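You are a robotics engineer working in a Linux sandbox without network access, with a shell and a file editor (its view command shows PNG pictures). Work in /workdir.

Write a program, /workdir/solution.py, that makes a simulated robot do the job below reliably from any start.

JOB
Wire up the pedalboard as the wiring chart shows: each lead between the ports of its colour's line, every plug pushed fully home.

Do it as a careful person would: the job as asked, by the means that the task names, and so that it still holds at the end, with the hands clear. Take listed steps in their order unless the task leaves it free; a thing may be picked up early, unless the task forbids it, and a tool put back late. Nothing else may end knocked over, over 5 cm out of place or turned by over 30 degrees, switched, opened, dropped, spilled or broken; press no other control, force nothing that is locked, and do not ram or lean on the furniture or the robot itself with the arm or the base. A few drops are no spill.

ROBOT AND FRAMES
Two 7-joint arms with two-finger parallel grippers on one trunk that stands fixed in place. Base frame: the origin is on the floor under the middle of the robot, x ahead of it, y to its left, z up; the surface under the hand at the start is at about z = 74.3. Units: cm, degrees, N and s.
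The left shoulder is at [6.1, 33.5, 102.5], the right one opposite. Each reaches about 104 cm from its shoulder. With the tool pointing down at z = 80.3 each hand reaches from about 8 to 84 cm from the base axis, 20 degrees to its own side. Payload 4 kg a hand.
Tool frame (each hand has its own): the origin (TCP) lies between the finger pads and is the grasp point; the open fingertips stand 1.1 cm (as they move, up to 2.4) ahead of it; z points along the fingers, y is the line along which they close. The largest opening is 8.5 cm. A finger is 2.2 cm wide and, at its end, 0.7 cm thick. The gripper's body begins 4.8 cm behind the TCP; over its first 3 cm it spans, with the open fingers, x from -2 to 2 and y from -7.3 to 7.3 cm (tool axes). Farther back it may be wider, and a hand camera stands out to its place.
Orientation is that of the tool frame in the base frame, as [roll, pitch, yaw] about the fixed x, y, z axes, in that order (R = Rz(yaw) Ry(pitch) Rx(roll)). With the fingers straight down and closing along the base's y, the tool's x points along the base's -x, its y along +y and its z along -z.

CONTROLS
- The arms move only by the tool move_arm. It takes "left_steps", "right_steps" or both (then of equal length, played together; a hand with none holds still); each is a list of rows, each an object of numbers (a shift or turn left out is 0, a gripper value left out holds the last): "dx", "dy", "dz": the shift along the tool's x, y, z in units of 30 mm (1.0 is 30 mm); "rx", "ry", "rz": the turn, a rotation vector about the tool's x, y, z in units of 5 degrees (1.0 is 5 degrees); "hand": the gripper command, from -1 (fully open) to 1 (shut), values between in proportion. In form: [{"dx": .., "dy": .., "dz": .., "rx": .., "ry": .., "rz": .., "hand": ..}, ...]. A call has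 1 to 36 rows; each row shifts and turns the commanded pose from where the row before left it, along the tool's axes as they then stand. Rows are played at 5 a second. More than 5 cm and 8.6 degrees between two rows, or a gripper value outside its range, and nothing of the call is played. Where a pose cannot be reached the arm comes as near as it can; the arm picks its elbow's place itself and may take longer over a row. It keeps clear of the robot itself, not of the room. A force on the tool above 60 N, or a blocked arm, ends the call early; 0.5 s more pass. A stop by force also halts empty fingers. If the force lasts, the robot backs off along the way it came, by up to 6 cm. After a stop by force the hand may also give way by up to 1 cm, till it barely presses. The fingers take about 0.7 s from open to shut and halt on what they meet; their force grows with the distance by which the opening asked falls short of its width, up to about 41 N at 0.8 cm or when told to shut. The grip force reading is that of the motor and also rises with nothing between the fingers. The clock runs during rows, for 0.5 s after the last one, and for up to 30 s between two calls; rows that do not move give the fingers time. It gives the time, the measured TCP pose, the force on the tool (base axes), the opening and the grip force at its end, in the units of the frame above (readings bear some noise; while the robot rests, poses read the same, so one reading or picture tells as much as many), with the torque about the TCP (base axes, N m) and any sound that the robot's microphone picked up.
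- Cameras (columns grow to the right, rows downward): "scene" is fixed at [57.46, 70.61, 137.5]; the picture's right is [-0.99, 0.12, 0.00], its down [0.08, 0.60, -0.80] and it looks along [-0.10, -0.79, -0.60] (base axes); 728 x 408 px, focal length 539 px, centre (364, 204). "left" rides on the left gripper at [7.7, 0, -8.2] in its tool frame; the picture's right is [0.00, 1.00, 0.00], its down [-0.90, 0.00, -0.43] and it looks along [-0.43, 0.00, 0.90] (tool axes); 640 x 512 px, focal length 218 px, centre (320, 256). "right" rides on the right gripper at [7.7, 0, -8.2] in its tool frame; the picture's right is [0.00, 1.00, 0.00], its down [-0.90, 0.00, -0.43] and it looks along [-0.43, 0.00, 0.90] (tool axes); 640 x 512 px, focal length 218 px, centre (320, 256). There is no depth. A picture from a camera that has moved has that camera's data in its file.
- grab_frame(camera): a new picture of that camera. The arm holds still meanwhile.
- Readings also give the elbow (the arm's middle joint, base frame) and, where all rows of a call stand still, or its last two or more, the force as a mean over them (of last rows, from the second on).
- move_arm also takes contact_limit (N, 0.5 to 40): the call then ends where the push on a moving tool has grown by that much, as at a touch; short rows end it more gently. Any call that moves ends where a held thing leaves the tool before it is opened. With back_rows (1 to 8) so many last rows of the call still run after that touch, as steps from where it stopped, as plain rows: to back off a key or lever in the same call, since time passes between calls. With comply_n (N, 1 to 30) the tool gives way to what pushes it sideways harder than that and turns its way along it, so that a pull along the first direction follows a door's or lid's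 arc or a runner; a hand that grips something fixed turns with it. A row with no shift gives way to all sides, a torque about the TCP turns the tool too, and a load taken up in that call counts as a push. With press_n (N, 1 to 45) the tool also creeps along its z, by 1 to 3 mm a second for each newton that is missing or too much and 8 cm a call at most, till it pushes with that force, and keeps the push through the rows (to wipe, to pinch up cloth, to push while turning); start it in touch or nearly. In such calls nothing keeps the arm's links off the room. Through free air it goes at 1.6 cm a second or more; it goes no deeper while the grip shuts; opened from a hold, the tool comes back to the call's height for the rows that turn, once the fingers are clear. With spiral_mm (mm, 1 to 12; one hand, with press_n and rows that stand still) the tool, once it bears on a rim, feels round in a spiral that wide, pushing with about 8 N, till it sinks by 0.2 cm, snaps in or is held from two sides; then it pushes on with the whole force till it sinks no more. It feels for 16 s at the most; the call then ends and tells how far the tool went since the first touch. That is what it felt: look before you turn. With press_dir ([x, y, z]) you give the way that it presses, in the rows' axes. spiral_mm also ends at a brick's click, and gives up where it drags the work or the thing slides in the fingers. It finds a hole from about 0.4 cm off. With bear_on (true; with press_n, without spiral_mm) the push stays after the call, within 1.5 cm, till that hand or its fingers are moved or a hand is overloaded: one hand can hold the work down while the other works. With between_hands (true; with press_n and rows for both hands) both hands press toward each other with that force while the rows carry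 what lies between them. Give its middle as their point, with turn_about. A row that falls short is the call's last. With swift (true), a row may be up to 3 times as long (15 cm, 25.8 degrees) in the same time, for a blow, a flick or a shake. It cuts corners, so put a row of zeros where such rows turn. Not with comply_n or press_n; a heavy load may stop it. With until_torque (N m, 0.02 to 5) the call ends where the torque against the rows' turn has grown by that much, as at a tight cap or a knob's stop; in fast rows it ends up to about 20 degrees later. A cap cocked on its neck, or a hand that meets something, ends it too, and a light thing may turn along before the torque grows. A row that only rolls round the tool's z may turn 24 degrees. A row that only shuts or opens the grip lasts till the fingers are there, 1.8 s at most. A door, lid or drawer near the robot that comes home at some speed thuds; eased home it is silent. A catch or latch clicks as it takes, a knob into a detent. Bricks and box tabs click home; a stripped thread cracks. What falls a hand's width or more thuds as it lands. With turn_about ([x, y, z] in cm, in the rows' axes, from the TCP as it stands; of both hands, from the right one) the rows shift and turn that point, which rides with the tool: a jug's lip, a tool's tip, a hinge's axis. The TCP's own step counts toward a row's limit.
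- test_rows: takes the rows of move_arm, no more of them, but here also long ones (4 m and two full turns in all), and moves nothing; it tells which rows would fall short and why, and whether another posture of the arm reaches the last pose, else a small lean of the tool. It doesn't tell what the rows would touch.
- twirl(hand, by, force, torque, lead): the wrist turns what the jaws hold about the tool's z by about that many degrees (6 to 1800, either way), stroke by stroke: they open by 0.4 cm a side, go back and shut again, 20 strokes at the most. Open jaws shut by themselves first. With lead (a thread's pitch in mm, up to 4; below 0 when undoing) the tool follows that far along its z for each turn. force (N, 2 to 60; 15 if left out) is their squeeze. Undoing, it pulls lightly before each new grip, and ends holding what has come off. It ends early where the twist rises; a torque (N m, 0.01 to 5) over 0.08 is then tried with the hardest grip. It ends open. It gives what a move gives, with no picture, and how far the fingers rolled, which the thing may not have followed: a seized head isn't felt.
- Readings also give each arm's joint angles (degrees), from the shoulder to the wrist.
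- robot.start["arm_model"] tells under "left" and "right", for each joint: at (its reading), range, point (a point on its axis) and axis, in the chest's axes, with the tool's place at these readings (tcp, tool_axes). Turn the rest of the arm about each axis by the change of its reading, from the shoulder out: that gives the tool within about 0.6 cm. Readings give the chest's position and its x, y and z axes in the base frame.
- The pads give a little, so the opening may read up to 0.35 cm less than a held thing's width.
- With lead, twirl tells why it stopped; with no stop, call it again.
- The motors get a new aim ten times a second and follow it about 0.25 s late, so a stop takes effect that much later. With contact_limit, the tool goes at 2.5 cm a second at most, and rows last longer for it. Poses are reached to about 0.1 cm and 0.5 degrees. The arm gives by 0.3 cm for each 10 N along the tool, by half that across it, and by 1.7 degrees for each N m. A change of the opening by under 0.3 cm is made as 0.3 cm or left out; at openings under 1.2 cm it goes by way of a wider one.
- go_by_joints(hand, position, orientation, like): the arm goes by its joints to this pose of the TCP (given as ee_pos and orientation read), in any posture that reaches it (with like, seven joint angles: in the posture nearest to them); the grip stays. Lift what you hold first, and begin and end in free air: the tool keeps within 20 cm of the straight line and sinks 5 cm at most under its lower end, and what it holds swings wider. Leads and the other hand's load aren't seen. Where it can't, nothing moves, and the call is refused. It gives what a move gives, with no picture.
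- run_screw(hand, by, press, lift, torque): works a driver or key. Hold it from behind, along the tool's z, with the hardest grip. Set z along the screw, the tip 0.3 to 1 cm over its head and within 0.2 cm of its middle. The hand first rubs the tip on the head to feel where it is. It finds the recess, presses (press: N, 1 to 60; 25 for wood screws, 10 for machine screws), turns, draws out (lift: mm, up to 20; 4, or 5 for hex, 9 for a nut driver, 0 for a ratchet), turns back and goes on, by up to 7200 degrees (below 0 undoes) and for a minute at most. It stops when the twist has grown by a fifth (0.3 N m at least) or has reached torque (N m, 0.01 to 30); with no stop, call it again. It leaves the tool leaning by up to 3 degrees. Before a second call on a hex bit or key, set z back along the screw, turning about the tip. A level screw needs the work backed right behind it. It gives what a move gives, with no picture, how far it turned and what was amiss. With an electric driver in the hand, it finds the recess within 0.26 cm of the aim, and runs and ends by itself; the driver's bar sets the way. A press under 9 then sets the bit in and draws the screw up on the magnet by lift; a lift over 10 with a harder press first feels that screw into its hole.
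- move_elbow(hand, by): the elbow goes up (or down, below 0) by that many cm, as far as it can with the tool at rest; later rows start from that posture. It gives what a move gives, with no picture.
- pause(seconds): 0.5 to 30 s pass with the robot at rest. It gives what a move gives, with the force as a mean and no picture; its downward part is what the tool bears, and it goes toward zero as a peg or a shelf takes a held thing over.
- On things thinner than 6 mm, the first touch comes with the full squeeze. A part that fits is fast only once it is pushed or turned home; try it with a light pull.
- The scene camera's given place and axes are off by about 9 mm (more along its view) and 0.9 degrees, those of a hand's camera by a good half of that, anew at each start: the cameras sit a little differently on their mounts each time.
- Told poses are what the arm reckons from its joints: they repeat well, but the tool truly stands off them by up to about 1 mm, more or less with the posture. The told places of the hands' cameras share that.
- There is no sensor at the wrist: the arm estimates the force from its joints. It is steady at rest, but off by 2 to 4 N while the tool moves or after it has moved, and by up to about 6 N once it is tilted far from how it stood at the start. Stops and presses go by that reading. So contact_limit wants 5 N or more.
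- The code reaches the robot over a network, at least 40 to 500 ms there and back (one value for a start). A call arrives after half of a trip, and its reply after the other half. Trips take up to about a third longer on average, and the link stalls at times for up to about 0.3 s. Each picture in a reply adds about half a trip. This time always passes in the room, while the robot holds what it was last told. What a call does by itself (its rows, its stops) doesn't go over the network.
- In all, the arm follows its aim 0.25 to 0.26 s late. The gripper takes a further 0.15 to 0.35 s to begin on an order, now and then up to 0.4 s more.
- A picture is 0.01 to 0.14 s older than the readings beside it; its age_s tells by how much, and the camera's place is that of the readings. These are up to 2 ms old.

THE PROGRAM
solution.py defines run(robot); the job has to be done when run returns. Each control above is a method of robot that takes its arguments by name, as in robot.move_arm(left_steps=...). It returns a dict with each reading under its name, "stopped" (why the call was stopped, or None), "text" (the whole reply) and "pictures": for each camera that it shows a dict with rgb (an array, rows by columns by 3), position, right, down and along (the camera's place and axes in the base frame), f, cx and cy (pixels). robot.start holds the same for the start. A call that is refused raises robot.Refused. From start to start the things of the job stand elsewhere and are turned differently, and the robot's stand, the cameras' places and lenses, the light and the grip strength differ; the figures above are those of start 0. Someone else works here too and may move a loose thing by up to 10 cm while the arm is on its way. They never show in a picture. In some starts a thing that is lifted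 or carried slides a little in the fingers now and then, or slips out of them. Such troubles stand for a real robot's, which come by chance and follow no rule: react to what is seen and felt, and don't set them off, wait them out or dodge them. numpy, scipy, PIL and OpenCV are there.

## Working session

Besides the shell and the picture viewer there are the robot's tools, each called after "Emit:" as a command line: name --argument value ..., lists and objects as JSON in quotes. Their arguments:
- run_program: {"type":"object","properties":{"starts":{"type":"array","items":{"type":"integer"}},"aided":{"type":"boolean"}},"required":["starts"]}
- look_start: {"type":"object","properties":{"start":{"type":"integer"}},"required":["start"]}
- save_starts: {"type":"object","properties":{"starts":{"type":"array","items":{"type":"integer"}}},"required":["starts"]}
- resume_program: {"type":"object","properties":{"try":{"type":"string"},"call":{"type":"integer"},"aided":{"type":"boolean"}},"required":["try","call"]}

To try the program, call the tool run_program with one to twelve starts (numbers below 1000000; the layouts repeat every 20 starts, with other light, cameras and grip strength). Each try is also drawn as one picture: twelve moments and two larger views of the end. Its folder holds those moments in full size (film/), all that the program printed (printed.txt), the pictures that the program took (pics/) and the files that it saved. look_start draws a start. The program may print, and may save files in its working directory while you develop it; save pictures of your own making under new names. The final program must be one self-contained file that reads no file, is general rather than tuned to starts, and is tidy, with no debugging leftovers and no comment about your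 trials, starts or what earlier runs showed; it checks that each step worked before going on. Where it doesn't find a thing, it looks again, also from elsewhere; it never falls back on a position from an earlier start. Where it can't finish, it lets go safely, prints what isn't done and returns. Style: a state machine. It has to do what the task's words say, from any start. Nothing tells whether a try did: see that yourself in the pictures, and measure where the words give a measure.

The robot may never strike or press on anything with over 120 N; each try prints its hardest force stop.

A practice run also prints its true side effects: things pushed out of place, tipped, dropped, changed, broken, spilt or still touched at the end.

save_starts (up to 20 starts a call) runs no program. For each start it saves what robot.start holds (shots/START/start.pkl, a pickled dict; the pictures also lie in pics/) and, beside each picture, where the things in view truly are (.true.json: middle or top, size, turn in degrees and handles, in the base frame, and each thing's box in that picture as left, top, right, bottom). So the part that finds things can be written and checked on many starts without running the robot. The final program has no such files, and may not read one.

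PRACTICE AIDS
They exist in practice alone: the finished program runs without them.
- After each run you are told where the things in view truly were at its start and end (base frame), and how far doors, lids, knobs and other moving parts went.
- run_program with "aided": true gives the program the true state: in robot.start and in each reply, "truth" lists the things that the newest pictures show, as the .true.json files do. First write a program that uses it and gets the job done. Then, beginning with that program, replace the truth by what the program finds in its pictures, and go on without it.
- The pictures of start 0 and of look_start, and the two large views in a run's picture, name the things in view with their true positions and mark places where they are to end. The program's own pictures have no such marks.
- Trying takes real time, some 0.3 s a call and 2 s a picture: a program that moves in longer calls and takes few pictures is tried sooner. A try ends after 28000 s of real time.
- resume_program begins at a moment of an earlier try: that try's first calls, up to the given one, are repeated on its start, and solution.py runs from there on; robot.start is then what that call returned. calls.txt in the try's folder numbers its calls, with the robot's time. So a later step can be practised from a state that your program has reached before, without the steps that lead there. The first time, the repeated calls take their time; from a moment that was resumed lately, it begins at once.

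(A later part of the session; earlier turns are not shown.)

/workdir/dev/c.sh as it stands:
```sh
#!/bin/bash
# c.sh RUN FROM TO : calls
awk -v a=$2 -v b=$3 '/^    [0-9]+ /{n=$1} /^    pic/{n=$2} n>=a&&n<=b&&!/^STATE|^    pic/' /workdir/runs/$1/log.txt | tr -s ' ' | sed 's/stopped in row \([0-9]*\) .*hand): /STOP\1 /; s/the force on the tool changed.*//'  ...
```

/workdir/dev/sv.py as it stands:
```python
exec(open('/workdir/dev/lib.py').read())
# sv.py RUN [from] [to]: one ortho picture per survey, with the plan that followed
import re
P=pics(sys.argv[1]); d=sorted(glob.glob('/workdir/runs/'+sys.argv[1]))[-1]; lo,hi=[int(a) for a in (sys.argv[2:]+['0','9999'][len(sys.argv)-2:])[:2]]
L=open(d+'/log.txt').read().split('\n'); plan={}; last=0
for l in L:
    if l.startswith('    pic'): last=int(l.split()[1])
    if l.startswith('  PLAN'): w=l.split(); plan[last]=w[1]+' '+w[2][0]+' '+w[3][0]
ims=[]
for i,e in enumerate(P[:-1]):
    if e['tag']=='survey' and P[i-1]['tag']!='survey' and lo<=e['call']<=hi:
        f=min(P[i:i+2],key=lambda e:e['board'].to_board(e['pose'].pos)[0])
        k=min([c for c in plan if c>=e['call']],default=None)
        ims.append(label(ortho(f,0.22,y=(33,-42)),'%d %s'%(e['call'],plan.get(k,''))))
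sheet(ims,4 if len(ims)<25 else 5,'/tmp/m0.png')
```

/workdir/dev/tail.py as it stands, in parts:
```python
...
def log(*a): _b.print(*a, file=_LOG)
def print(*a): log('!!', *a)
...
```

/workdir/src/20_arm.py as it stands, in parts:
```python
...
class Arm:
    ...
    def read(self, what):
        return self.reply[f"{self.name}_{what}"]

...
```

View /tmp/m0.png

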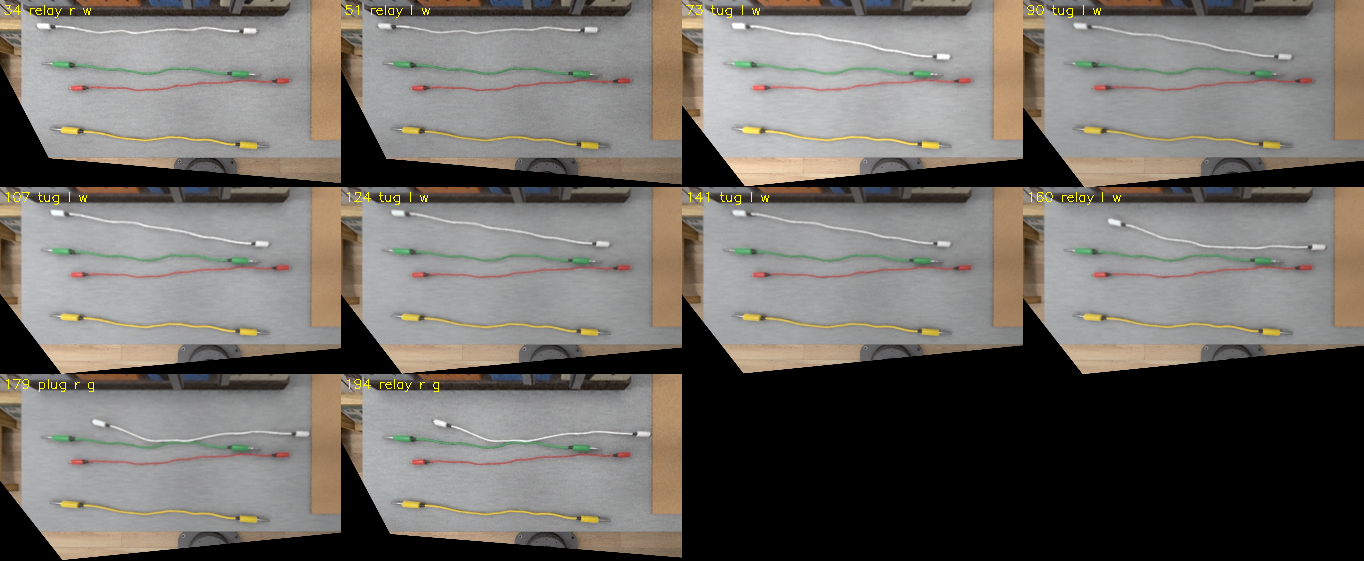

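```bash
cd /workdir; python dev/sv.py '032*9209' 0 330; grep -hE "PLAN|aimed|!!|board" runs/032_start9209/log.txt | cut -c1-220 | head -70
```

```text
STATE find_board
  board Board(origin=array([54.73, 14.1 , 78.52]), yaw=-0.04735034794981896) [array([ 0.05,  0.17, -0.39,  0.17, -0.63,  0.01]), array([-0.16, -0.03, -0.31,  0.04, -0.28, -0.21])] [array([107.56, 112.1 , 107.87], dtype=f
  PLAN plug right g[-12.01 -24.13  -3.85] h-85 p0 s0.86 heading -85 roll 0 gap 2.4 -> AMP INPUT None
  aimed plug right g[-11.87 -24.3   -3.85] h-87 p0 s0.99 heading -87 roll 0 gap 2.4 -> AMP INPUT None
  PLAN plug left g[-15.23  11.    -3.85] h82 p0 s0.91 heading 82 roll 0 gap 2.4 -> ECHO OUT None
  aimed plug left g[-15.15  11.1   -3.85] h81 p0 s1.00 heading 81 roll 0 gap 2.4 -> ECHO OUT None
  PLAN plug right y[-26.29 -28.14  -3.85] h-95 p0 s0.89 heading -95 roll 0 gap 2.4 -> ECHO IN None
  aimed plug right y[-26.26 -28.31  -3.85] h-96 p0 s0.99 heading -96 roll 0 gap 2.4 -> ECHO IN None
  PLAN plug right y[-21.41  14.72  -3.85] h52 p0 s0.96 heading 52 roll 0 gap 1.9 -> FUZZ OUT None
!! Setback in aim: the yellow lead cannot be taken as it lies
  PLAN relay right y[-21.41  14.72  -3.85] h52 p0 s0.96 heading 52 roll 0 gap 1.9 -> FUZZ OUT (array([-18.5 ,  12.  ,  -2.11]), 52)
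!! Setback in aim: the yellow lead cannot be taken as it lies
  PLAN tug right y[-24.63   9.98  -4.22] h68 p0 s0.00 heading 68 roll 0 gap 1.2 -> FUZZ OUT (array([-20.62,   7.98,  -2.11]), 68)
!! Setback in aim: the yellow lead cannot be taken as it lies
  PLAN tug right y[-25.28   8.1   -4.22] h75 p0 s0.00 heading 75 roll 0 gap 1.7 -> FUZZ OUT (array([-20.28,   6.1 ,  -2.11]), 75)
  aimed tug right y[-25.27   8.13  -4.22] h75 p0 s0.94 heading 75 roll 0 gap 1.7 -> FUZZ OUT (array([-20.28,   6.1 ,  -2.11]), 75)
  PLAN tug right y[-24.93   5.    -4.22] h85 p0 s0.00 heading -95 roll 0 gap 1.7 -> FUZZ OUT (array([-18.93,   5.01,  -2.11]), -95)
  aimed tug right y[-24.73   4.99  -4.22] h85 p0 s0.95 heading -95 roll 0 gap 1.7 -> FUZZ OUT (array([-18.93,   5.01,  -2.11]), -95)
!! Setback in pick: the fingers met something 0.34 cm too high
  PLAN tug left y[-24.85   6.    -4.22] h83 p0 s0.00 heading 83 roll 0 gap 1.2 -> FUZZ OUT (array([-19.85,   5.  ,  -2.11]), 83)
!! Setback in aim: the yellow lead cannot be taken as it lies
  PLAN plug right w[ -8.33 -30.26  -3.95] h-85 p0 s0.96 heading -85 roll 0 gap 2.2 -> ECHO DC None
  aimed plug right w[ -8.3  -30.25  -3.95] h-86 p0 s0.99 heading -86 roll 0 gap 2.2 -> ECHO DC None
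  PLAN plug left w[-11.3   16.14  -3.95] h77 p0 s0.99 heading 77 roll 0 gap 2.2 -> POWER 2 None
  aimed plug left w[-11.26  16.18  -3.95] h76 p0 s1.00 heading 76 roll 0 gap 2.2 -> POWER 2 None
  PLAN tug left y[-24.96   3.92  -4.22] h90 p0 s0.00 heading 90 roll 0 gap 1.7 -> FUZZ OUT (array([-18.95,   0.92,  -2.11]), 90)
  aimed tug left y[-24.81   3.92  -4.22] h90 p0 s0.94 heading 90 roll 0 gap 1.7 -> FUZZ OUT (array([-18.95,   0.92,  -2.11]), 90)
!! Setback in pick: the fingers met something 0.29 cm too high
  PLAN tug left y[-24.67   2.01  -4.22] h101 p0 s0.00 heading 101 roll 0 gap 1.7 -> FUZZ OUT (array([-23.67,  -1.99,  -2.11]), 101)
  aimed tug left y[-24.58   2.03  -4.22] h101 p0 s0.95 heading 101 roll 0 gap 1.7 -> FUZZ OUT (array([-23.67,  -1.99,  -2.11]), 101)
  PLAN plug left y[-23.02  10.74  -3.85] h76 p0 s0.86 heading 76 roll 0 gap 2.4 -> FUZZ OUT None
  aimed plug left y[-22.95  10.71  -3.85] h76 p0 s0.98 heading 76 roll 0 gap 2.4 -> FUZZ OUT None
  PLAN plug right r[-18.86 -22.82  -3.95] h-82 p0 s0.86 heading -82 roll 0 gap 2.2 -> FUZZ DC None
  aimed plug right r[-18.76 -22.94  -3.95] h-83 p0 s0.99 heading -83 roll 0 gap 2.2 -> FUZZ DC None
  PLAN plug left r[-24.09  23.71  -3.95] h74 p0 s0.97 heading 74 roll 0 gap 2.2 -> POWER 1 None
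  aimed plug left r[-24.03  23.74  -3.95] h73 p0 s0.98 heading 73 roll 0 gap 2.2 -> POWER 1 None
!! Done: every plug is home in its port.
```

View /tmp/m0.png

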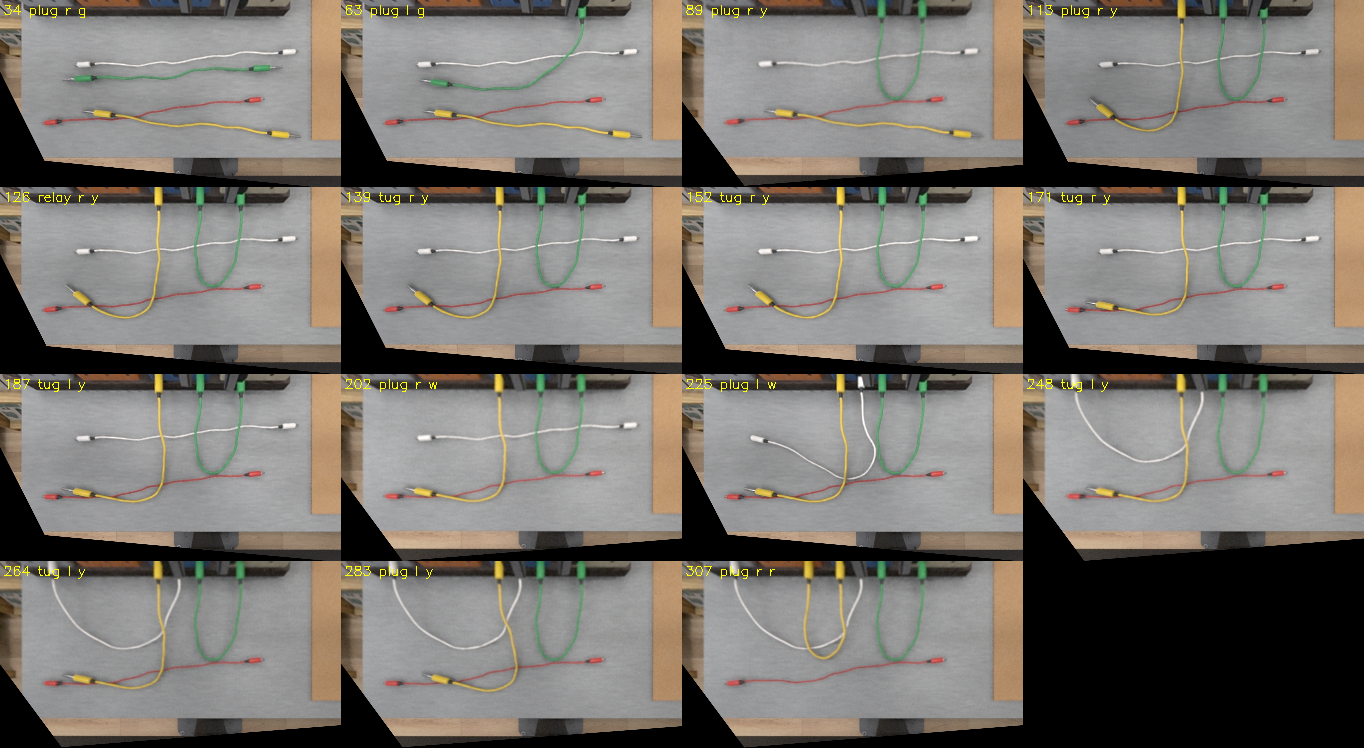

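```bash
cd /workdir; sed -n '/^    4[0-9] /,/^    6[3-4] /p' runs/032_start9209/log.txt | cut -c1-220 | head -50; echo ...; grep -B8 "met something" runs/032_start9209/log.txt | cut -c1-220; cat dev/th.py; cd dev; python th.py '032*' 2>&1 | tail -30
```

```text
    41 r 3  t70 [-11.96 -23.55   4.99] h-87 l-0 r-0 F [0.1 0.5 0.6] gap 2.39    
    42 r 11 {'cont': 6.0} t73 [-12.01 -23.69  -1.4 ] h-87 l-0 r-0 F [-0.1 -0.7  2.7] gap 2.39    
    43 r 13 {'cont': 5.0} t76 [-11.99 -23.63  -2.12] h-87 l-0 r-0 F [ 0.5 -0.1  1.5] gap 2.39  stopped in row 12 (right hand): the force on the tool changed by as much as was asked; the commanded pose now lies on the row
    44 r 1  t78 [-11.97 -23.63  -2.09] h-87 l-0 r-0 F [-0.9  0.3  1.2] gap 1.36    
    pic 45
  SIGHT -0.0399999999999987
STATE carry
    46 r 2 {'cont': 9.0} t80 [-11.97 -23.63   1.44] h-87 l-0 r-0 F [-0.8  0.9 -0.8] gap 1.36    
    47 r 19 {'cont': 9.0} t86 [ -7.02 -18.87   1.66] h-0 l-0 r-0 F [0.1 1.2 0.9] gap 1.36    
STATE line_up
    pic 48
  SIGHT -0.2799999999999989
    49 r 1  t87 [ -6.02 -18.81   1.62] h-0 l-0 r-0 F [-0.5  0.2  1.4] gap 1.36    
STATE insert
    50 r 14 {'cont': 8.0} t91 [ -4.37 -18.86   1.64] h-0 l-1 r-0 F [-7.4 -0.3  0.3] gap 1.36    
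    51 r 23 {'cont': 24.0} t95 [ -3.41 -18.86   1.61] h-0 l-1 r-1 F [ 1.  -1.1 -0.7] gap 1.36  stopped in row 18 (right hand): the force on the tool changed by as much as was asked; the commanded pose now lies on the row
    52 r 1  t96 [ -3.41 -18.86   1.61] h-0 l-1 r-1 F [ 0.8 -1.  -0.4] gap 1.36    
    53 r 3 {'pres': 15.0, 'spir': 4.0} t111 [ -3.04 -18.81   1.88] h0 l-3 r-3 F [-1.5 -0.7  0.6] gap 1.36  stopped in row 3 (right hand): it sank and bears again, or is held from two sides; the commanded pose is now the 
    54 r 17 {'cont': 28.0} t114 [ -2.82 -18.87   1.66] h0 l-1 r-1 F [-0.3 -0.9 -0.1] gap 1.36  stopped in row 15 (right hand): the force on the tool changed by as much as was asked; the commanded pose now lies on the row
    55 r 1  t115 [ -2.82 -18.87   1.66] h0 l-1 r-1 F [ 1.  -0.9  0.7] gap 1.36    
    56 r 3 {'pres': 28.0, 'spir': 4.0} t125 [ -2.37 -18.83   1.79] h-0 l-3 r-2 F [ 5.   1.9 -1.7] gap 1.36  stopped in row 3 (right hand): it sank and bears again, or is held from two sides; the commanded pose is now the
    57 r 1  t126 [ -2.37 -18.83   1.79] h-0 l-3 r-2 F [ 4.9  1.9 -1.9] gap 1.36    
    58 r 3 {'pres': 28.0, 'spir': 4.0} t136 [ -1.8  -18.77   1.65] h1 l-0 r-5 F [-3.7 -0.5  1.6] gap 1.36 snap stopped in row 3 (right hand): it sank and bears again, or is held from two sides; the commanded pose is now 
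STATE release
    59 r 1  t137 [ -1.81 -18.77   1.66] h1 l-0 r-5 F [-3.2 -0.2  2.5] gap 1.36    
    60 r 1  t139 [ -1.81 -18.77   1.66] h1 l-0 r-5 F [-1.4 -0.2 -0.6] gap 2.07    
    61 r 3  t140 [ -1.76 -18.38   5.59] h1 l-0 r-5 F [ 0.  -0.4 -1. ] gap 2.07    
STATE survey
    62 r 10  t142 [-12.93 -11.93  20.  ] h-5 l-0 r-0 F [ 1.4  0.  -0.1] gap 2.39    
    pic 63
    64 r 7  t145 [-7.15  2.01 19.92] h-5 l-0 r-0 F [ 0.3 -1.2  0.7] gap 2.39    
...
    pic 175
    176 r 6  t369 [-29.75   0.93   4.81] h-95 l-0 r0 F [0.9 1.6 0.9] gap 2.39    
    pic 177
  aimed tug right y[-24.73   4.99  -4.22] h85 p0 s0.95 heading -95 roll 0 gap 1.7 -> FUZZ OUT (array([-18.93,   5.01,  -2.11]), -95)
STATE pick
    178 r 3  t371 [-24.67   4.97   4.78] h-95 l-0 r0 F [ 0.1 -0.1  0.1] gap 1.73    
    179 r 11 {'cont': 6.0} t374 [-24.64   4.96  -1.65] h-95 l-0 r0 F [1.1 1.4 2.5] gap 1.73    
    180 r 13 {'cont': 5.0} t376 [-24.6    4.99  -1.78] h-95 l-0 r0 F [1.6 0.6 2.3] gap 1.73  stopped in row 7 (right hand): the force on the tool changed by as much as was asked; the commanded pose now lies on the row's 
!! Setback in pick: the fingers met something 0.34 cm too high
--
    pic 252
    253 l 6  t530 [-29.42   8.5    5.92] h90 l0 r-0 F [ 0.1 -0.2  0.9] gap 2.39    
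    pic 254
  aimed tug left y[-24.81   3.92  -4.22] h90 p0 s0.94 heading 90 roll 0 gap 1.7 -> FUZZ OUT (array([-18.95,   0.92,  -2.11]), 90)
STATE pick
    255 l 3  t531 [-24.78   4.01   4.91] h90 l0 r0 F [-0.8 -0.2  0.4] gap 1.73    
    256 l 11 {'cont': 6.0} t534 [-24.75   4.02  -1.44] h90 l0 r-0 F [-0.8 -0.4  0.7] gap 1.73    
    257 l 13 {'cont': 5.0} t536 [-24.69   4.02  -1.84] h90 l0 r-0 F [-0.9 -0.5  2.6] gap 1.68  stopped in row 7 (left hand): the force on the tool changed by as much as was asked; the commanded pose now lies on the row's
!! Setback in pick: the fingers met something 0.29 cm too high
import glob,re,sys,numpy as np
for d in sorted(glob.glob('/workdir/runs/'+sys.argv[1])):
    try: L=open(d+'/log.txt').read().split('\n')
    except: continue
    st=None; out={'l':[],'r':[]}; bz=None
    for i,l in enumerate(L):
        if l.startswith('  board'): bz=re.search(r'\[(.*?)\]',l).group(1).split()[2]
        if l.startswith('STATE'): st=l.split()[1]
        if l.startswith('  aimed'): act=l.split()[1]; z=float(re.search(r'\[(.*?)\]',l).group(1).split()[2]); roll=abs(float(re.search(r'roll (\S+)',l).group(1)))
        if st=='pick' and "{'cont': 5.0}" in l and roll==0 and z<-3.8 and 'stopped' in l:
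            out[l.split()[1]].append(float(re.search(r'\[(.*?)\]',l).group(1).split()[2])+4.5-2.39)
    print(d.split('/')[-1].ljust(15),bz,' '.join(h+':'+' '.join('%d'%round(100*v) for v in out[h]) for h in out))
032_start9200   78.46 l:5 3 26 6 r:3 3 6 6 6
032_start9201   78.41 l:9 8 13 12 r:11 10 13 12
032_start9202   78.52 l:1 -3 -5 -3 -2 -4 -3 -2 r:-4 -2
032_start9203   78.52 l:-5 -5 -3 -3 r:2 -2 -3 1 1 1 0
032_start9204   78.46 l:2 3 3 r:6 5 5 5 6
032_start9205   , l:-4 -5 -2 -4 r:-10 -11 -7 -9
032_start9206   78.56 l:2 -1 -1 2 3 1 r:49 -7 -5 -3
032_start9207   78.47 l:4 1 4 5 r:2 0 1 1 1
032_start9208   -5.96, l:7 4 6 4 r:-1 -1 -3 -3 -2
032_start9209   , l:-3 1 27 3 23 5 r:-1 -2 1 33 1 -1
```

```bash
cd /workdir; cat > dev/lift.py <<'EOF'
import glob,re,sys,numpy as np
rows=[]
for d in sorted(glob.glob('/workdir/runs/0[23]*')):
    try: L=open(d+'/log.txt').read().split('\n')
    except: continue
    for i,l in enumerate(L):
        if l.startswith('  aimed'):
            act=l.split()[1]; col=l.split()[3][0]; v=[float(x) for x in re.search(r'\[(.*?)\]',l).group(1).split()]
            rad={'g':.65,'y':.65,'w':.55,'r':.55}[col] if act!='tug' else {'g':.28,'y':.28,'w':.19,'r':.19}[col]
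            lift=v[2]+4.5-rad
            res='ok'
            for m in L[i+1:i+14]:
                if m.startswith('!! Setback in pick'): res=m[20:]; break
                if m.startswith('STATE') and 'pick' not in m: break
            rows.append((act,round(lift,2),col,re.search(r'roll (\S+)',l).group(1),res,d.split('/')[-1]))
from collections import Counter
print(Counter((r[0], r[1]>0.1, r[4]=='ok') for r in rows))
for r in sorted(rows):
    if r[1]>0.1: print(*r)
EOF
python dev/lift.py
```

```text
Counter({('plug', False, True): 330, ('relay', False, True): 91, ('tug', False, True): 30, ('plug', True, True): 23, ('tug', True, True): 19, ('relay', True, True): 9, ('relay', False, False): 8, ('plug', False, False): 6, ('tug', True, False): 6, ('tug', False, False): 4, ('relay', True, False): 2})
plug 0.11 w 0 ok 020_start5015
plug 0.12 w 0 ok 020_start5018
plug 0.13 w 0 ok 020_start5006
plug 0.13 w 0 ok 026_start7019
plug 0.13 w 0 ok 026_start7019
plug 0.14 g 0 ok 020_start5006
plug 0.14 w 0 ok 020_start5015
plug 0.14 w 0 ok 026_start7008
plug 0.14 w 0 ok 026_start7019
plug 0.15 w 0 ok 026_start7008
plug 0.15 y 0 ok 020_start5015
plug 0.16 w 0 ok 020_start5018
plug 0.17 w 0 ok 026_start7019
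plug 0.17 y 0 ok 020_start5015
plug 0.2 w 0 ok 026_start7019
plug 0.23 w 0 ok 028_start7001
plug 0.29 g 0 ok 026_start7012
plug 0.31 r 0 ok 030_start8007
plug 0.32 g 0 ok 026_start7019
plug 0.47 y 0 ok 027_start7002
plug 0.48 y 0 ok 027_start7002
plug 0.51 w 0 ok 028_start7013
plug 0.71 r 0 ok 026_start7008
relay 0.11 w -4 ok 026_start7019
relay 0.11 w 8 ok 026_start7008
relay 0.12 g -12 ok 020_start5006
relay 0.25 w 20 the fingers have shut to 0.00 cm 032_start9202
relay 0.27 g 0 ok 020_start5006
relay 0.27 g 0 ok 027_start7006
relay 0.28 w -8 ok 027_start7014
relay 0.29 w 20 the fingers have shut to 0.00 cm 028_start7013
relay 0.32 g 0 ok 026_start7012
relay 0.4 y 0 ok 027_start7002
relay 0.44 y 0 ok 027_start7002
tug 0.3 g 0 ok 027_start7006
tug 0.3 g 0 ok 032_start9202
tug 0.3 w -8 the fingers have shut to 0.00 cm 032_start9202
tug 0.3 w -8 the fingers have shut to 0.07 cm 032_start9202
tug 0.3 w -8 the fingers have shut to 0.07 cm 032_start9202
tug 0.3 w 0 ok 027_start7006
tug 0.3 w 0 ok 027_start7006
tug 0.3 w 0 ok 027_start7006
tug 0.3 w 0 ok 030_start27247
tug 0.3 w 0 ok 032_start9207
tug 0.45 g 0 ok 031_start8117
tug 0.45 g 0 ok 032_start9206
tug 0.45 w 0 ok 031_start8107
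tug 0.45 w 0 ok 032_start9202
tug 0.45 w 0 ok 032_start9206
tug 0.45 w 0 the fingers have shut to 0.00 cm 032_start9202
tug 0.45 w 0 the fingers have shut to 0.03 cm 027_start7006
tug 0.45 w 0 the fingers have shut to 0.04 cm 032_start9203
tug 0.6 w 0 ok 026_start7008
tug 0.6 w 0 ok 027_start7014
tug 0.6 w 0 ok 027_start7014
tug 0.75 w 0 ok 027_start7014
tug 0.9 g 0 ok 020_start5006
tug 0.9 w 0 ok 027_start7002
tug 1.05 w 0 ok 027_start7014
```

```bash
cd /workdir; python dev/sv.py '032*9206' 0 260; grep -hE "PLAN|aimed|!!" runs/032_start9206/log.txt | cut -c1-200 | head -32
```

```text
  PLAN relay left g[-3.89 12.97 -3.85] h90 p0 s0.88 heading 90 roll -12 gap 1.9 -> ECHO OUT (array([-11.  ,  10.5 ,  -2.11]), 90)
  aimed relay left g[-3.9  13.   -3.85] h92 p0 s0.99 heading 92 roll -12 gap 1.9 -> ECHO OUT (array([-11.  ,  10.5 ,  -2.11]), 90)
  PLAN tug left g[-9.77  4.37 -4.22] h-82 p0 s0.00 heading 278 roll 0 gap 1.7 -> AMP INPUT (array([-14.77,  10.37,  -2.11]), 278)
  aimed tug left g[-9.82  4.36 -4.22] h-82 p0 s0.91 heading 278 roll 0 gap 1.7 -> AMP INPUT (array([-14.77,  10.37,  -2.11]), 278)
  PLAN relay left g[ -4.55 -18.96  -3.85] h-67 p0 s0.83 heading 113 roll -16 gap 1.9 -> AMP INPUT (array([-11.  , -16.5 ,  -2.11]), 113)
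  aimed relay left g[ -4.56 -19.02  -3.85] h-68 p0 s0.96 heading 112 roll -16 gap 1.9 -> AMP INPUT (array([-11.  , -16.5 ,  -2.11]), 113)
!! Setback in pick: the fingers met something 0.71 cm too high
  PLAN relay left w[-5.29 24.23 -3.95] h88 p0 s0.99 heading 88 roll -4 gap 1.7 -> POWER 2 (array([-9.5 , 21.  , -2.11]), 88)
  aimed relay left w[-5.32 24.18 -3.95] h88 p0 s1.00 heading 88 roll -4 gap 1.7 -> POWER 2 (array([-9.5 , 21.  , -2.11]), 88)
  PLAN relay right g[ -4.6  -18.98  -3.85] h-67 p0 s0.81 heading -67 roll 16 gap 1.9 -> AMP INPUT (array([-12.5 , -18.  ,  -2.11]), -67)
  aimed relay right g[ -4.64 -19.07  -3.85] h-68 p0 s0.99 heading -68 roll 16 gap 1.9 -> AMP INPUT (array([-12.5 , -18.  ,  -2.11]), -67)
!! Setback in pick: the fingers met something 0.58 cm too high
  PLAN tug right g[-7.78 -8.96 -4.22] h-69 p0 s0.00 heading -69 roll 0 gap 1.7 -> AMP INPUT (array([-15.78,  -9.96,  -2.11]), -69)
  aimed tug right g[-8.01 -9.05 -3.77] h-69 p0 s0.92 heading -69 roll 0 gap 1.7 -> AMP INPUT (array([-15.78,  -9.96,  -2.11]), -69)
  PLAN plug right g[ -9.43 -18.47  -3.85] h-52 p0 s0.89 heading -52 roll 0 gap 2.4 -> AMP INPUT None
  aimed plug right g[ -9.39 -18.52  -3.85] h-52 p0 s0.99 heading -52 roll 0 gap 2.4 -> AMP INPUT None
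!! Setback in pick: the fingers met something 0.34 cm too high
  PLAN plug left g[ -9.4  -18.5   -3.85] h-52 p0 s0.90 heading 128 roll 0 gap 2.4 -> AMP INPUT None
!! Setback in aim: the green lead cannot be taken as it lies
  PLAN relay left g[ -9.37 -18.47  -3.85] h-53 p0 s0.85 heading 127 roll 0 gap 2.4 -> AMP INPUT (array([-15.5 , -15.  ,  -2.11]), 157)
  aimed relay left g[ -9.37 -18.52  -3.85] h-52 p0 s0.98 heading 128 roll 0 gap 1.9 -> AMP INPUT (array([-15.5 , -15.  ,  -2.11]), 157)
  PLAN plug right g[-15.25 -16.09  -3.85] h-44 p0 s0.89 heading -44 roll 0 gap 2.4 -> AMP INPUT None
  aimed plug right g[-15.27 -16.15  -3.85] h-42 p0 s1.00 heading -42 roll 0 gap 2.4 -> AMP INPUT None
  PLAN plug left g[-20.64   9.52  -3.85] h99 p0 s0.94 heading 99 roll 0 gap 2.4 -> ECHO OUT None
  aimed plug left g[-20.63   9.53  -3.85] h99 p0 s1.00 heading 99 roll 0 gap 2.4 -> ECHO OUT None
  PLAN plug right y[-25.51 -17.01  -3.85] h-85 p0 s0.90 heading -85 roll 0 gap 2.4 -> ECHO IN None
  aimed plug right y[-25.56 -17.1   -3.85] h-85 p0 s1.00 heading -85 roll 0 gap 2.4 -> ECHO IN None
  PLAN plug left y[-27.59  22.12  -3.85] h116 p0 s0.96 heading 116 roll 0 gap 2.4 -> FUZZ OUT None
  aimed plug left y[-27.59  22.    -3.85] h117 p0 s1.00 heading 117 roll 0 gap 2.4 -> FUZZ OUT None
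  PLAN tug left w[-10.79 -16.01  -4.31] h-106 p0 s0.00 heading 254 roll 0 gap 1.5 -> ECHO DC (array([ -8.79, -21.01,  -2.11]), 254)
  aimed tug left w[-10.94 -15.97  -3.86] h-106 p0 s0.67 heading 254 roll 0 gap 1.5 -> ECHO DC (array([ -8.79, -21.01,  -2.11]), 254)
  PLAN plug right w[ -9.79 -26.28  -3.95] h-97 p0 s0.94 heading -97 roll 0 gap 2.2 -> ECHO DC None
```

View /tmp/m0.png

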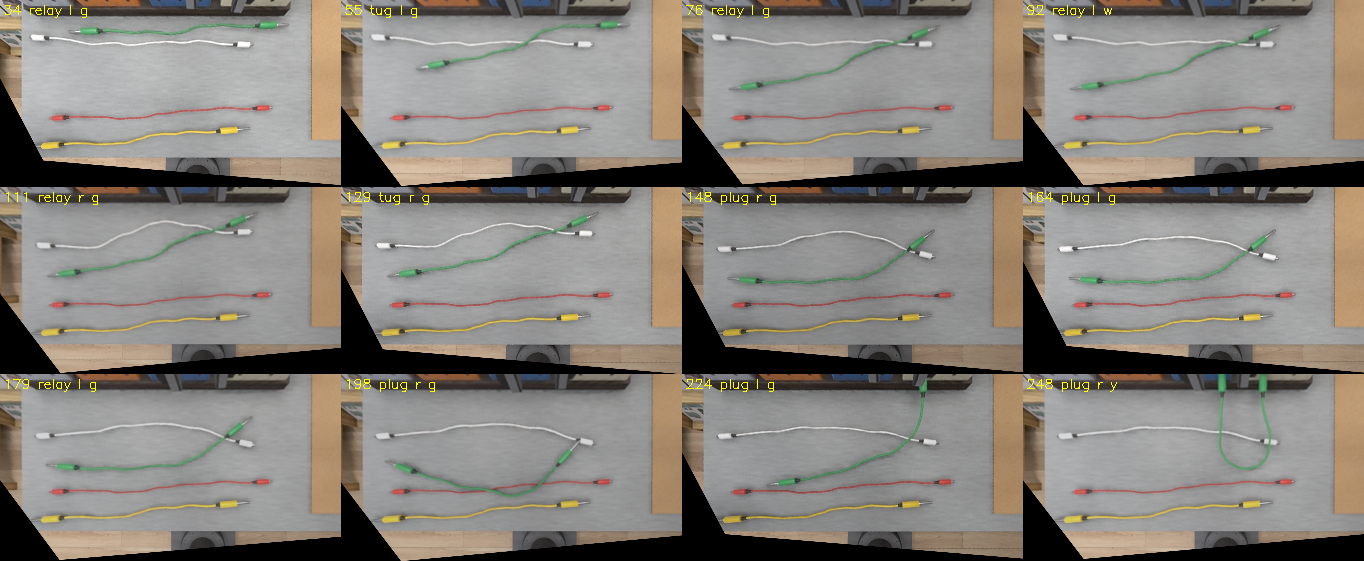

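```bash
cd /workdir; sed -n '/^    19[5-9] /,/^    22[6-7] /p' runs/032_start9203/log.txt | cut -c1-200 | head -60; grep -n "" runs/032_start9203/calls.txt | sed -n '205,222p' | cut -c1-150; dev/c.sh '032*9203' 204 240 450
```

```text
    196 l 3  t426 [-13.02 -11.97  25.74] h5 l0 r-0 F [-0.8 -0.8 -0.8] gap 2.37    
    197 l go_by_joints {'hand': 'left', 'posi': [40.0, 55.0, 104.3], 'orie': [180.0, 0.0, -120.0], 'like': [-40.0, 18.0, 10.0, 90.0, -3.0, 72.0, 122.0]} t430 [-19.65  50.96  25.79] h60 l0 r0 F [-0.1  
  PLAN plug right w[ -9.41 -22.93  -3.95] h-93 p0 s0.94 heading -93 roll 0 gap 2.2 -> ECHO DC None
STATE aim
    198 r 13  t434 [-14.18 -26.93   4.8 ] h-93 l0 r-0 F [-0.5  0.6  0.5] gap 2.41    
    pic 199
    200 r 6  t436 [ -5.14 -27.35   7.84] h-93 l0 r-0 F [ 0.1  0.8 -0.4] gap 2.41    
    pic 201
  aimed plug right w[ -9.46 -22.91  -3.95] h-93 p0 s0.99 heading -93 roll 0 gap 2.2 -> ECHO DC None
STATE pick
    202 r 3  t439 [ -9.46 -22.61   4.84] h-93 l0 r-0 F [-0.5  0.8 -1.5] gap 2.07    
    203 r 11 {'cont': 6.0} t442 [ -9.44 -22.71  -1.6 ] h-93 l-0 r-0 F [ 0.3  1.  -0.8] gap 2.07    
    204 r 13 {'cont': 5.0} t445 [ -9.46 -22.6   -2.1 ] h-93 l-0 r-0 F [-0.8  1.3 -0.2] gap 2.07  stopped in row 9 (right hand): the force on the tool changed by as much as was asked; the commanded pos
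    205 r 1  t447 [ -9.46 -22.6   -2.08] h-93 l-0 r-0 F [-0.3  1.2 -0.5] gap 1.15    
    pic 206
  SIGHT -0.0399999999999987
STATE carry
    207 r 2 {'cont': 9.0} t450 [ -9.54 -22.61   1.44] h-93 l-0 r-0 F [ 0.7  1.1 -2.1] gap 1.15    
    208 r 34 {'cont': 9.0} t471 [-4.   -7.07  1.76] h-0 l0 r0 F [1.3 0.9 0.4] gap 1.15    
STATE line_up
    pic 209
  SIGHT -0.1599999999999988
    210 r 1  t473 [-2.97 -7.07  1.87] h-0 l0 r0 F [ 0.4  1.3 -0.5] gap 1.15    
STATE insert
    211 r 22 {'cont': 24.0} t478 [-2.09 -7.01  1.57] h0 l-1 r-0 F [ 1.1  0.6 -1.6] gap 1.11  stopped in row 19 (right hand): the force on the tool changed by as much as was asked; the commanded pose n
    212 r 1  t479 [-2.09 -7.02  1.57] h0 l-1 r-0 F [ 1.6  0.3 -1.2] gap 1.11    
    213 r 3 {'pres': 15.0, 'spir': 4.0} t496 [-2.12 -6.98  1.55] h0 l-1 r-3 F [-6.   1.8 -4.1] gap 1.11    
    214 r 18 {'cont': 28.0} t501 [-2.   -7.03  1.54] h0 l-1 r-1 F [-31.3  -1.3  -0.3] gap 1.11    
    215 r 1  t502 [-2.   -7.05  1.53] h1 l-1 r-0 F [-2.7  2.7 -6.5] gap 1.11    
    216 r 3 {'pres': 28.0, 'spir': 4.0} t511 [-2.03 -6.95  1.53] h-0 l-0 r-2 F [-0.2 -1.1  1.4] gap 1.11  stopped in row 3 (right hand): it sank and bears again, or is held from two sides; the command
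    217 r 1  t512 [-2.03 -6.95  1.53] h-0 l-0 r-2 F [ 0.3 -0.9  0.9] gap 1.11    
    218 r 3 {'pres': 28.0, 'spir': 4.0} t529 [-2.04 -6.9   1.66] h-0 l-2 r-4 F [-6.8 -0.3 -1.3] gap 1.11    
    pic 219
  SIGHT -0.2599999999999989
!! Setback in insert: the white plug does not go into ECHO DC
STATE recover
    220 r 36 {'cont': 9.0} t531 [-2.26 -6.92  1.63] h-0 l-1 r-3 F [-3.6 -0.5 -0.4] gap 1.11  stopped in row 1 (right hand): the force on the tool changed by as much as was asked; the commanded pose no
    221 r 1  t532 [-2.23 -6.92  1.63] h-0 l-1 r-3 F [-4.5 -0.8  0. ] gap 1.11    
    222 r 1  t534 [-2.02 -6.92  1.71] h-0 l-1 r-4 F [-0.9 -0.8  0.6] gap 1.81    
    223 r 3  t535 [-1.71 -6.76  5.94] h-0 l-1 r-4 F [ 0.1 -0.2 -1. ] gap 1.81    
    224 r 6  t538 [-11.25  -6.54  26.15] h-1 l0 r-0 F [ 1.4 -0.3 -1.1] gap 1.81    
    225 r go_by_joints {'hand': 'right', 'posi': [40.0, -55.0, 104.3], 'orie': [180.0, 0.0, 120.0], 'like': [40.0, 18.0, -10.0, 90.0, 3.0, 72.0, 178.0]} t541 [-19.96 -59.1   25.82] h-60 l-0 r0 F [ 0.2
STATE inspect
    226 r 16  t545 [ -1.8  -12.99  12.98] h-0 l15 r0 F [1.6 0.  0.9] gap 2.41    
205:205 446.8 s move_arm
206:206 447.2 s grab_frame
207:207 449.9 s move_arm
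208:208 471.4 s move_arm
209:209 471.8 s grab_frame
210:210 473.2 s move_arm
211:211 477.9 s move_arm
212:212 479.0 s move_arm
213:213 496.5 s move_arm
214:214 501.1 s move_arm
215:215 502.2 s move_arm
216:216 510.6 s move_arm
217:217 511.7 s move_arm
218:218 529.2 s move_arm
219:219 529.6 s grab_frame
220:220 531.2 s move_arm
221:221 532.3 s move_arm
222:222 533.8 s move_arm
 204 r 13 {'cont': 5.0} t445 [ -9.46 -22.6 -2.1 ] h-93 l-0 r-0 F [-0.8 1.3 -0.2] gap 2.07 STOP9 
 205 r 1 t447 [ -9.46 -22.6 -2.08] h-93 l-0 r-0 F [-0.3 1.2 -0.5] gap 1.15 
 SIGHT -0.0399999999999987
 207 r 2 {'cont': 9.0} t450 [ -9.54 -22.61 1.44] h-93 l-0 r-0 F [ 0.7 1.1 -2.1] gap 1.15 
 208 r 34 {'cont': 9.0} t471 [-4. -7.07 1.76] h-0 l0 r0 F [1.3 0.9 0.4] gap 1.15 
 SIGHT -0.1599999999999988
 210 r 1 t473 [-2.97 -7.07 1.87] h-0 l0 r0 F [ 0.4 1.3 -0.5] gap 1.15 
 211 r 22 {'cont': 24.0} t478 [-2.09 -7.01 1.57] h0 l-1 r-0 F [ 1.1 0.6 -1.6] gap 1.11 STOP19 
 212 r 1 t479 [-2.09 -7.02 1.57] h0 l-1 r-0 F [ 1.6 0.3 -1.2] gap 1.11 
 213 r 3 {'pres': 15.0, 'spir': 4.0} t496 [-2.12 -6.98 1.55] h0 l-1 r-3 F [-6. 1.8 -4.1] gap 1.11 
 214 r 18 {'cont': 28.0} t501 [-2. -7.03 1.54] h0 l-1 r-1 F [-31.3 -1.3 -0.3] gap 1.11 
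 215 r 1 t502 [-2. -7.05 1.53] h1 l-1 r-0 F [-2.7 2.7 -6.5] gap 1.11 
 216 r 3 {'pres': 28.0, 'spir': 4.0} t511 [-2.03 -6.95 1.53] h-0 l-0 r-2 F [-0.2 -1.1 1.4] gap 1.11 STOP3 it sank and bears again, or is held from two sides; the commanded pose is now the measured one 
 217 r 1 t512 [-2.03 -6.95 1.53] h-0 l-0 r-2 F [ 0.3 -0.9 0.9] gap 1.11 
 218 r 3 {'pres': 28.0, 'spir': 4.0} t529 [-2.04 -6.9 1.66] h-0 l-2 r-4 F [-6.8 -0.3 -1.3] gap 1.11 
 SIGHT -0.2599999999999989
!! Setback in insert: the white plug does not go into ECHO DC
 220 r 36 {'cont': 9.0} t531 [-2.26 -6.92 1.63] h-0 l-1 r-3 F [-3.6 -0.5 -0.4] gap 1.11 STOP1 
 221 r 1 t532 [-2.23 -6.92 1.63] h-0 l-1 r-3 F [-4.5 -0.8 0. ] gap 1.11 
 222 r 1 t534 [-2.02 -6.92 1.71] h-0 l-1 r-4 F [-0.9 -0.8 0.6] gap 1.81 
 223 r 3 t535 [-1.71 -6.76 5.94] h-0 l-1 r-4 F [ 0.1 -0.2 -1. ] gap 1.81 
 224 r 6 t538 [-11.25 -6.54 26.15] h-1 l0 r-0 F [ 1.4 -0.3 -1.1] gap 1.81 
 225 r go_by_joints {'hand': 'right', 'posi': [40.0, -55.0, 104.3], 'orie': [180.0, 0.0, 120.0], 'like': [40.0, 18.0, -10.0, 90.0, 3.0, 72.0, 178.0]} t541 [-19.96 -59.1 25.82] h-60 l-0 r0 F [ 0.2 1. -0.5] gap 1.81 [-8.5, 14.7, 32.2, 91.9, -8.0, 75.7, 162.0] 
 226 r 16 t545 [ -1.8 -12.99 12.98] h-0 l15 r0 F [1.6 0. 0.9] gap 2.41 
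 228 r 7 t548 [-1.77 0.97 11. ] h-0 l15 r0 F [-0.8 -0.6 -0.5] gap 2.41 
 230 r 7 t551 [-1.62 14.93 11. ] h-0 l15 r-0 F [ 1.7 0.2 -0.1] gap 2.41 
 SEATS {'ECHO OUT': -0.08, 'AMP INPUT': -0.11, 'FUZZ OUT': -0.12, 'ECHO IN': -0.12, 'POWER 2': None, 'ECHO DC': None, 'POWER 1': None, 'FUZZ DC': None}
 232 r 7 t554 [-5.94 6.03 20.04] h-5 l-0 r0 F [ 0.3 0.8 -1.1] gap 2.41 
 234 r 8 t557 [-12.84 -12.02 20.06] h-5 l-0 r0 F [-0.2 0.4 -0.6] gap 2.41 
 loose w[-2.6 -8.07 -3.95] h14 p0 s1.00 | w[-9.93 17.52 -3.95] h47 p0 s0.99 | r[-19. -19.38 -3.95] h-92 p0 s0.95 | r[-17.18 24.97 -3.95] h88 p0 s0.92
 PLAN tug right w[-7.53 -9. -4.31] h-8 p0 s0.00 heading -8 roll 0 gap 1.5 -> ECHO DC (array([-13.53, -6.99, -2.11]), -8)
 236 r 8 t561 [ -3.59 -14.02 5.92] h-7 l-0 r0 F [-0.2 0.7 -1.8] gap 2.41 
 238 r 6 t564 [-2.46 -5.08 7.92] h-7 l-0 r0 F [0. 0.5 0.5] gap 2.41 
 aimed tug right w[-7.53 -9. -3.86] h-8 p0 s0.68 heading -8 roll 0 gap 1.5 -> ECHO DC (array([-13.53, -6.99, -2.11]), -8)
 240 r 3 t566 [-7.44 -9. 5.37] h-7 l-0 r0 F [-0.6 0.6 0.4] gap 1.48 
```

View /tmp/m0.png

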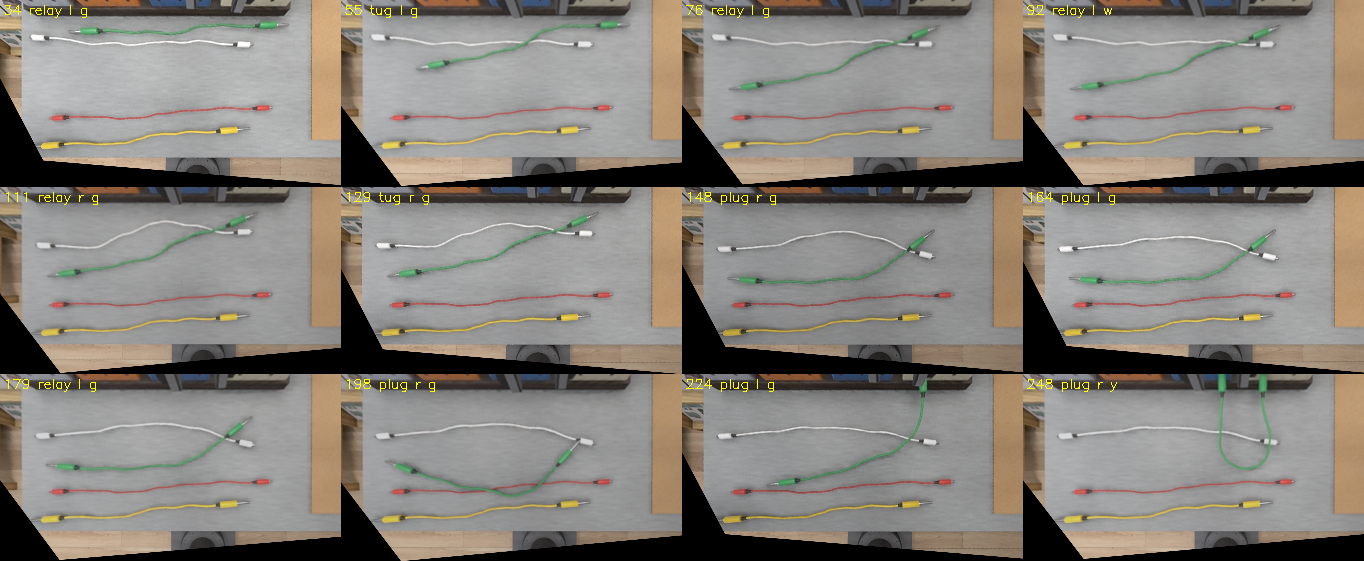

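```bash
cd /workdir; ls runs/032_start9203/pics | grep -E "^(206|209|219|227)" ; python - <<'EOF'
import glob,cv2,numpy as np
ims=[]
for n in (206,209,219):
    f=glob.glob(f'/workdir/runs/032_start9203/pics/{n}_*.png') or glob.glob(f'/workdir/runs/032_start9203/pics/{n}_*.jpg')
    im=cv2.imread(f[0]); c=im[190:380,240:400]
    ims.append(cv2.resize(np.uint8(np.clip(c*1.5,0,255)),None,fx=3,fy=3,interpolation=cv2.INTER_CUBIC))
cv2.imwrite('/tmp/m1.png',np.hstack(ims))
EOF
```

```text
219_left.json
219_left.pngTraceback (most recent call last):
  File "<stdin>", line 5, in <module>
IndexError: list index out of range
```

View /tmp/m1.png

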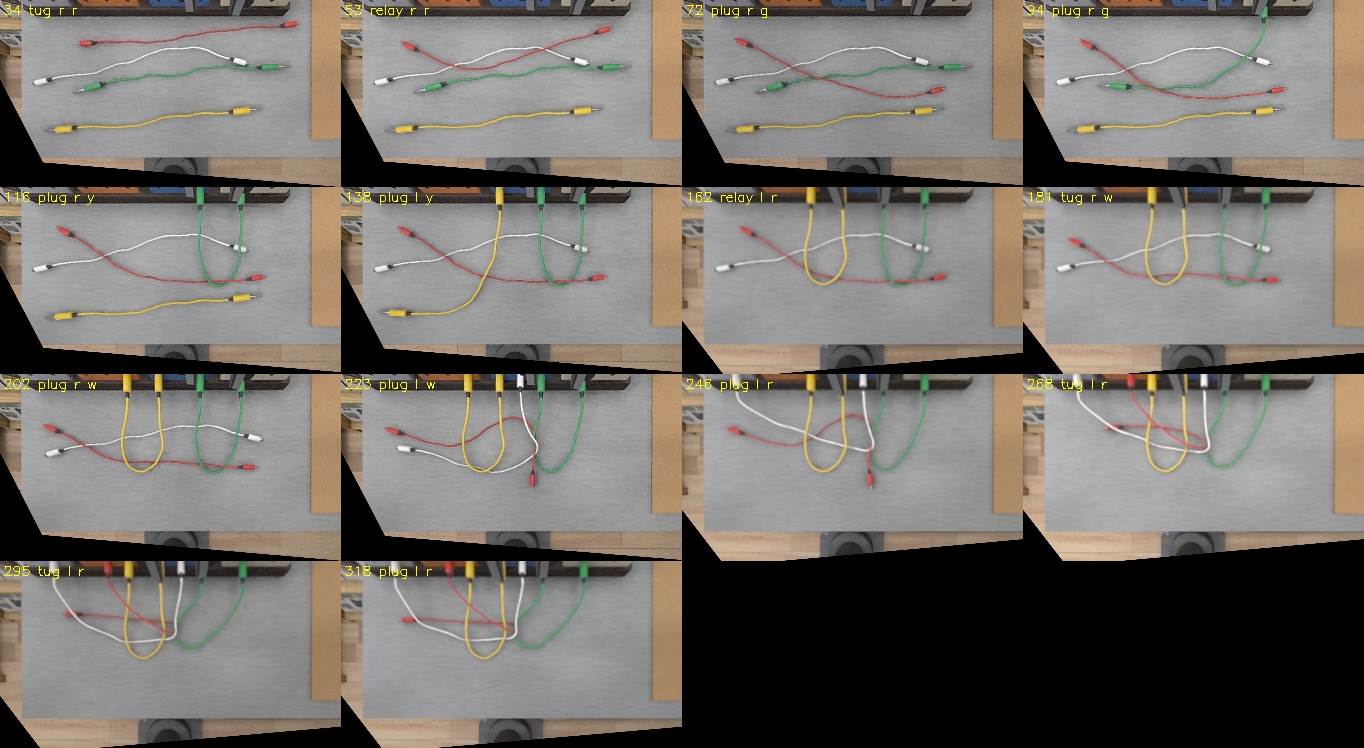

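```bash
cd /workdir; cat dev/sv.py | head -30; ls runs/032_start9203/pics | head -12; ls runs/032_start9203/pics | wc -l; ls dev
```

```text
exec(open('/workdir/dev/lib.py').read())
# sv.py RUN [from] [to]: one ortho picture per survey, with the plan that followed
import re
P=pics(sys.argv[1]); d=sorted(glob.glob('/workdir/runs/'+sys.argv[1]))[-1]; lo,hi=[int(a) for a in (sys.argv[2:]+['0','9999'][len(sys.argv)-2:])[:2]]
L=open(d+'/log.txt').read().split('\n'); plan={}; last=0
for l in L:
    if l.startswith('    pic'): last=int(l.split()[1])
    if l.startswith('  PLAN'): w=l.split(); plan[last]=w[1]+' '+w[2][0]+' '+w[3][0]
ims=[]
for i,e in enumerate(P[:-1]):
    if e['tag']=='survey' and P[i-1]['tag']!='survey' and lo<=e['call']<=hi:
        f=min(P[i:i+2],key=lambda e:e['board'].to_board(e['pose'].pos)[0])
        k=min([c for c in plan if c>=e['call']],default=None)
        ims.append(label(ortho(f,0.22,y=(33,-42)),'%d %s'%(e['call'],plan.get(k,''))))
sheet(ims,4 if len(ims)<25 else 5,'/tmp/m0.png')
000_left.json
000_left.png
000_right.json
000_right.png
000_scene.json
000_scene.png
008_left.json
008_left.png
011_left.json
011_left.png
014_left.json
014_left.png
194
a1.py
a10.py
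a11.py
a12.py
a13.py
a14.py
a15.py
a16.py
a17.py
a18.py
a19.py
a2.py
a20.py
a3.py
a4.py
a5.py
a6.py
a7.py
a8.py
a9.py
base.py
c.sh
cal.py
crop.py
e1.py
e2.py
e3.py
ed.py
fin.py
inject.py
inject2.py
lib.py
lift.py
mk.sh
o.py
ph.py
plan.py
plan2.py
po.py
post.py
pr.sh
res.py
s.sh
show.py
sv.py
tail.py
th.py
tr.py
util.py
why.py
```

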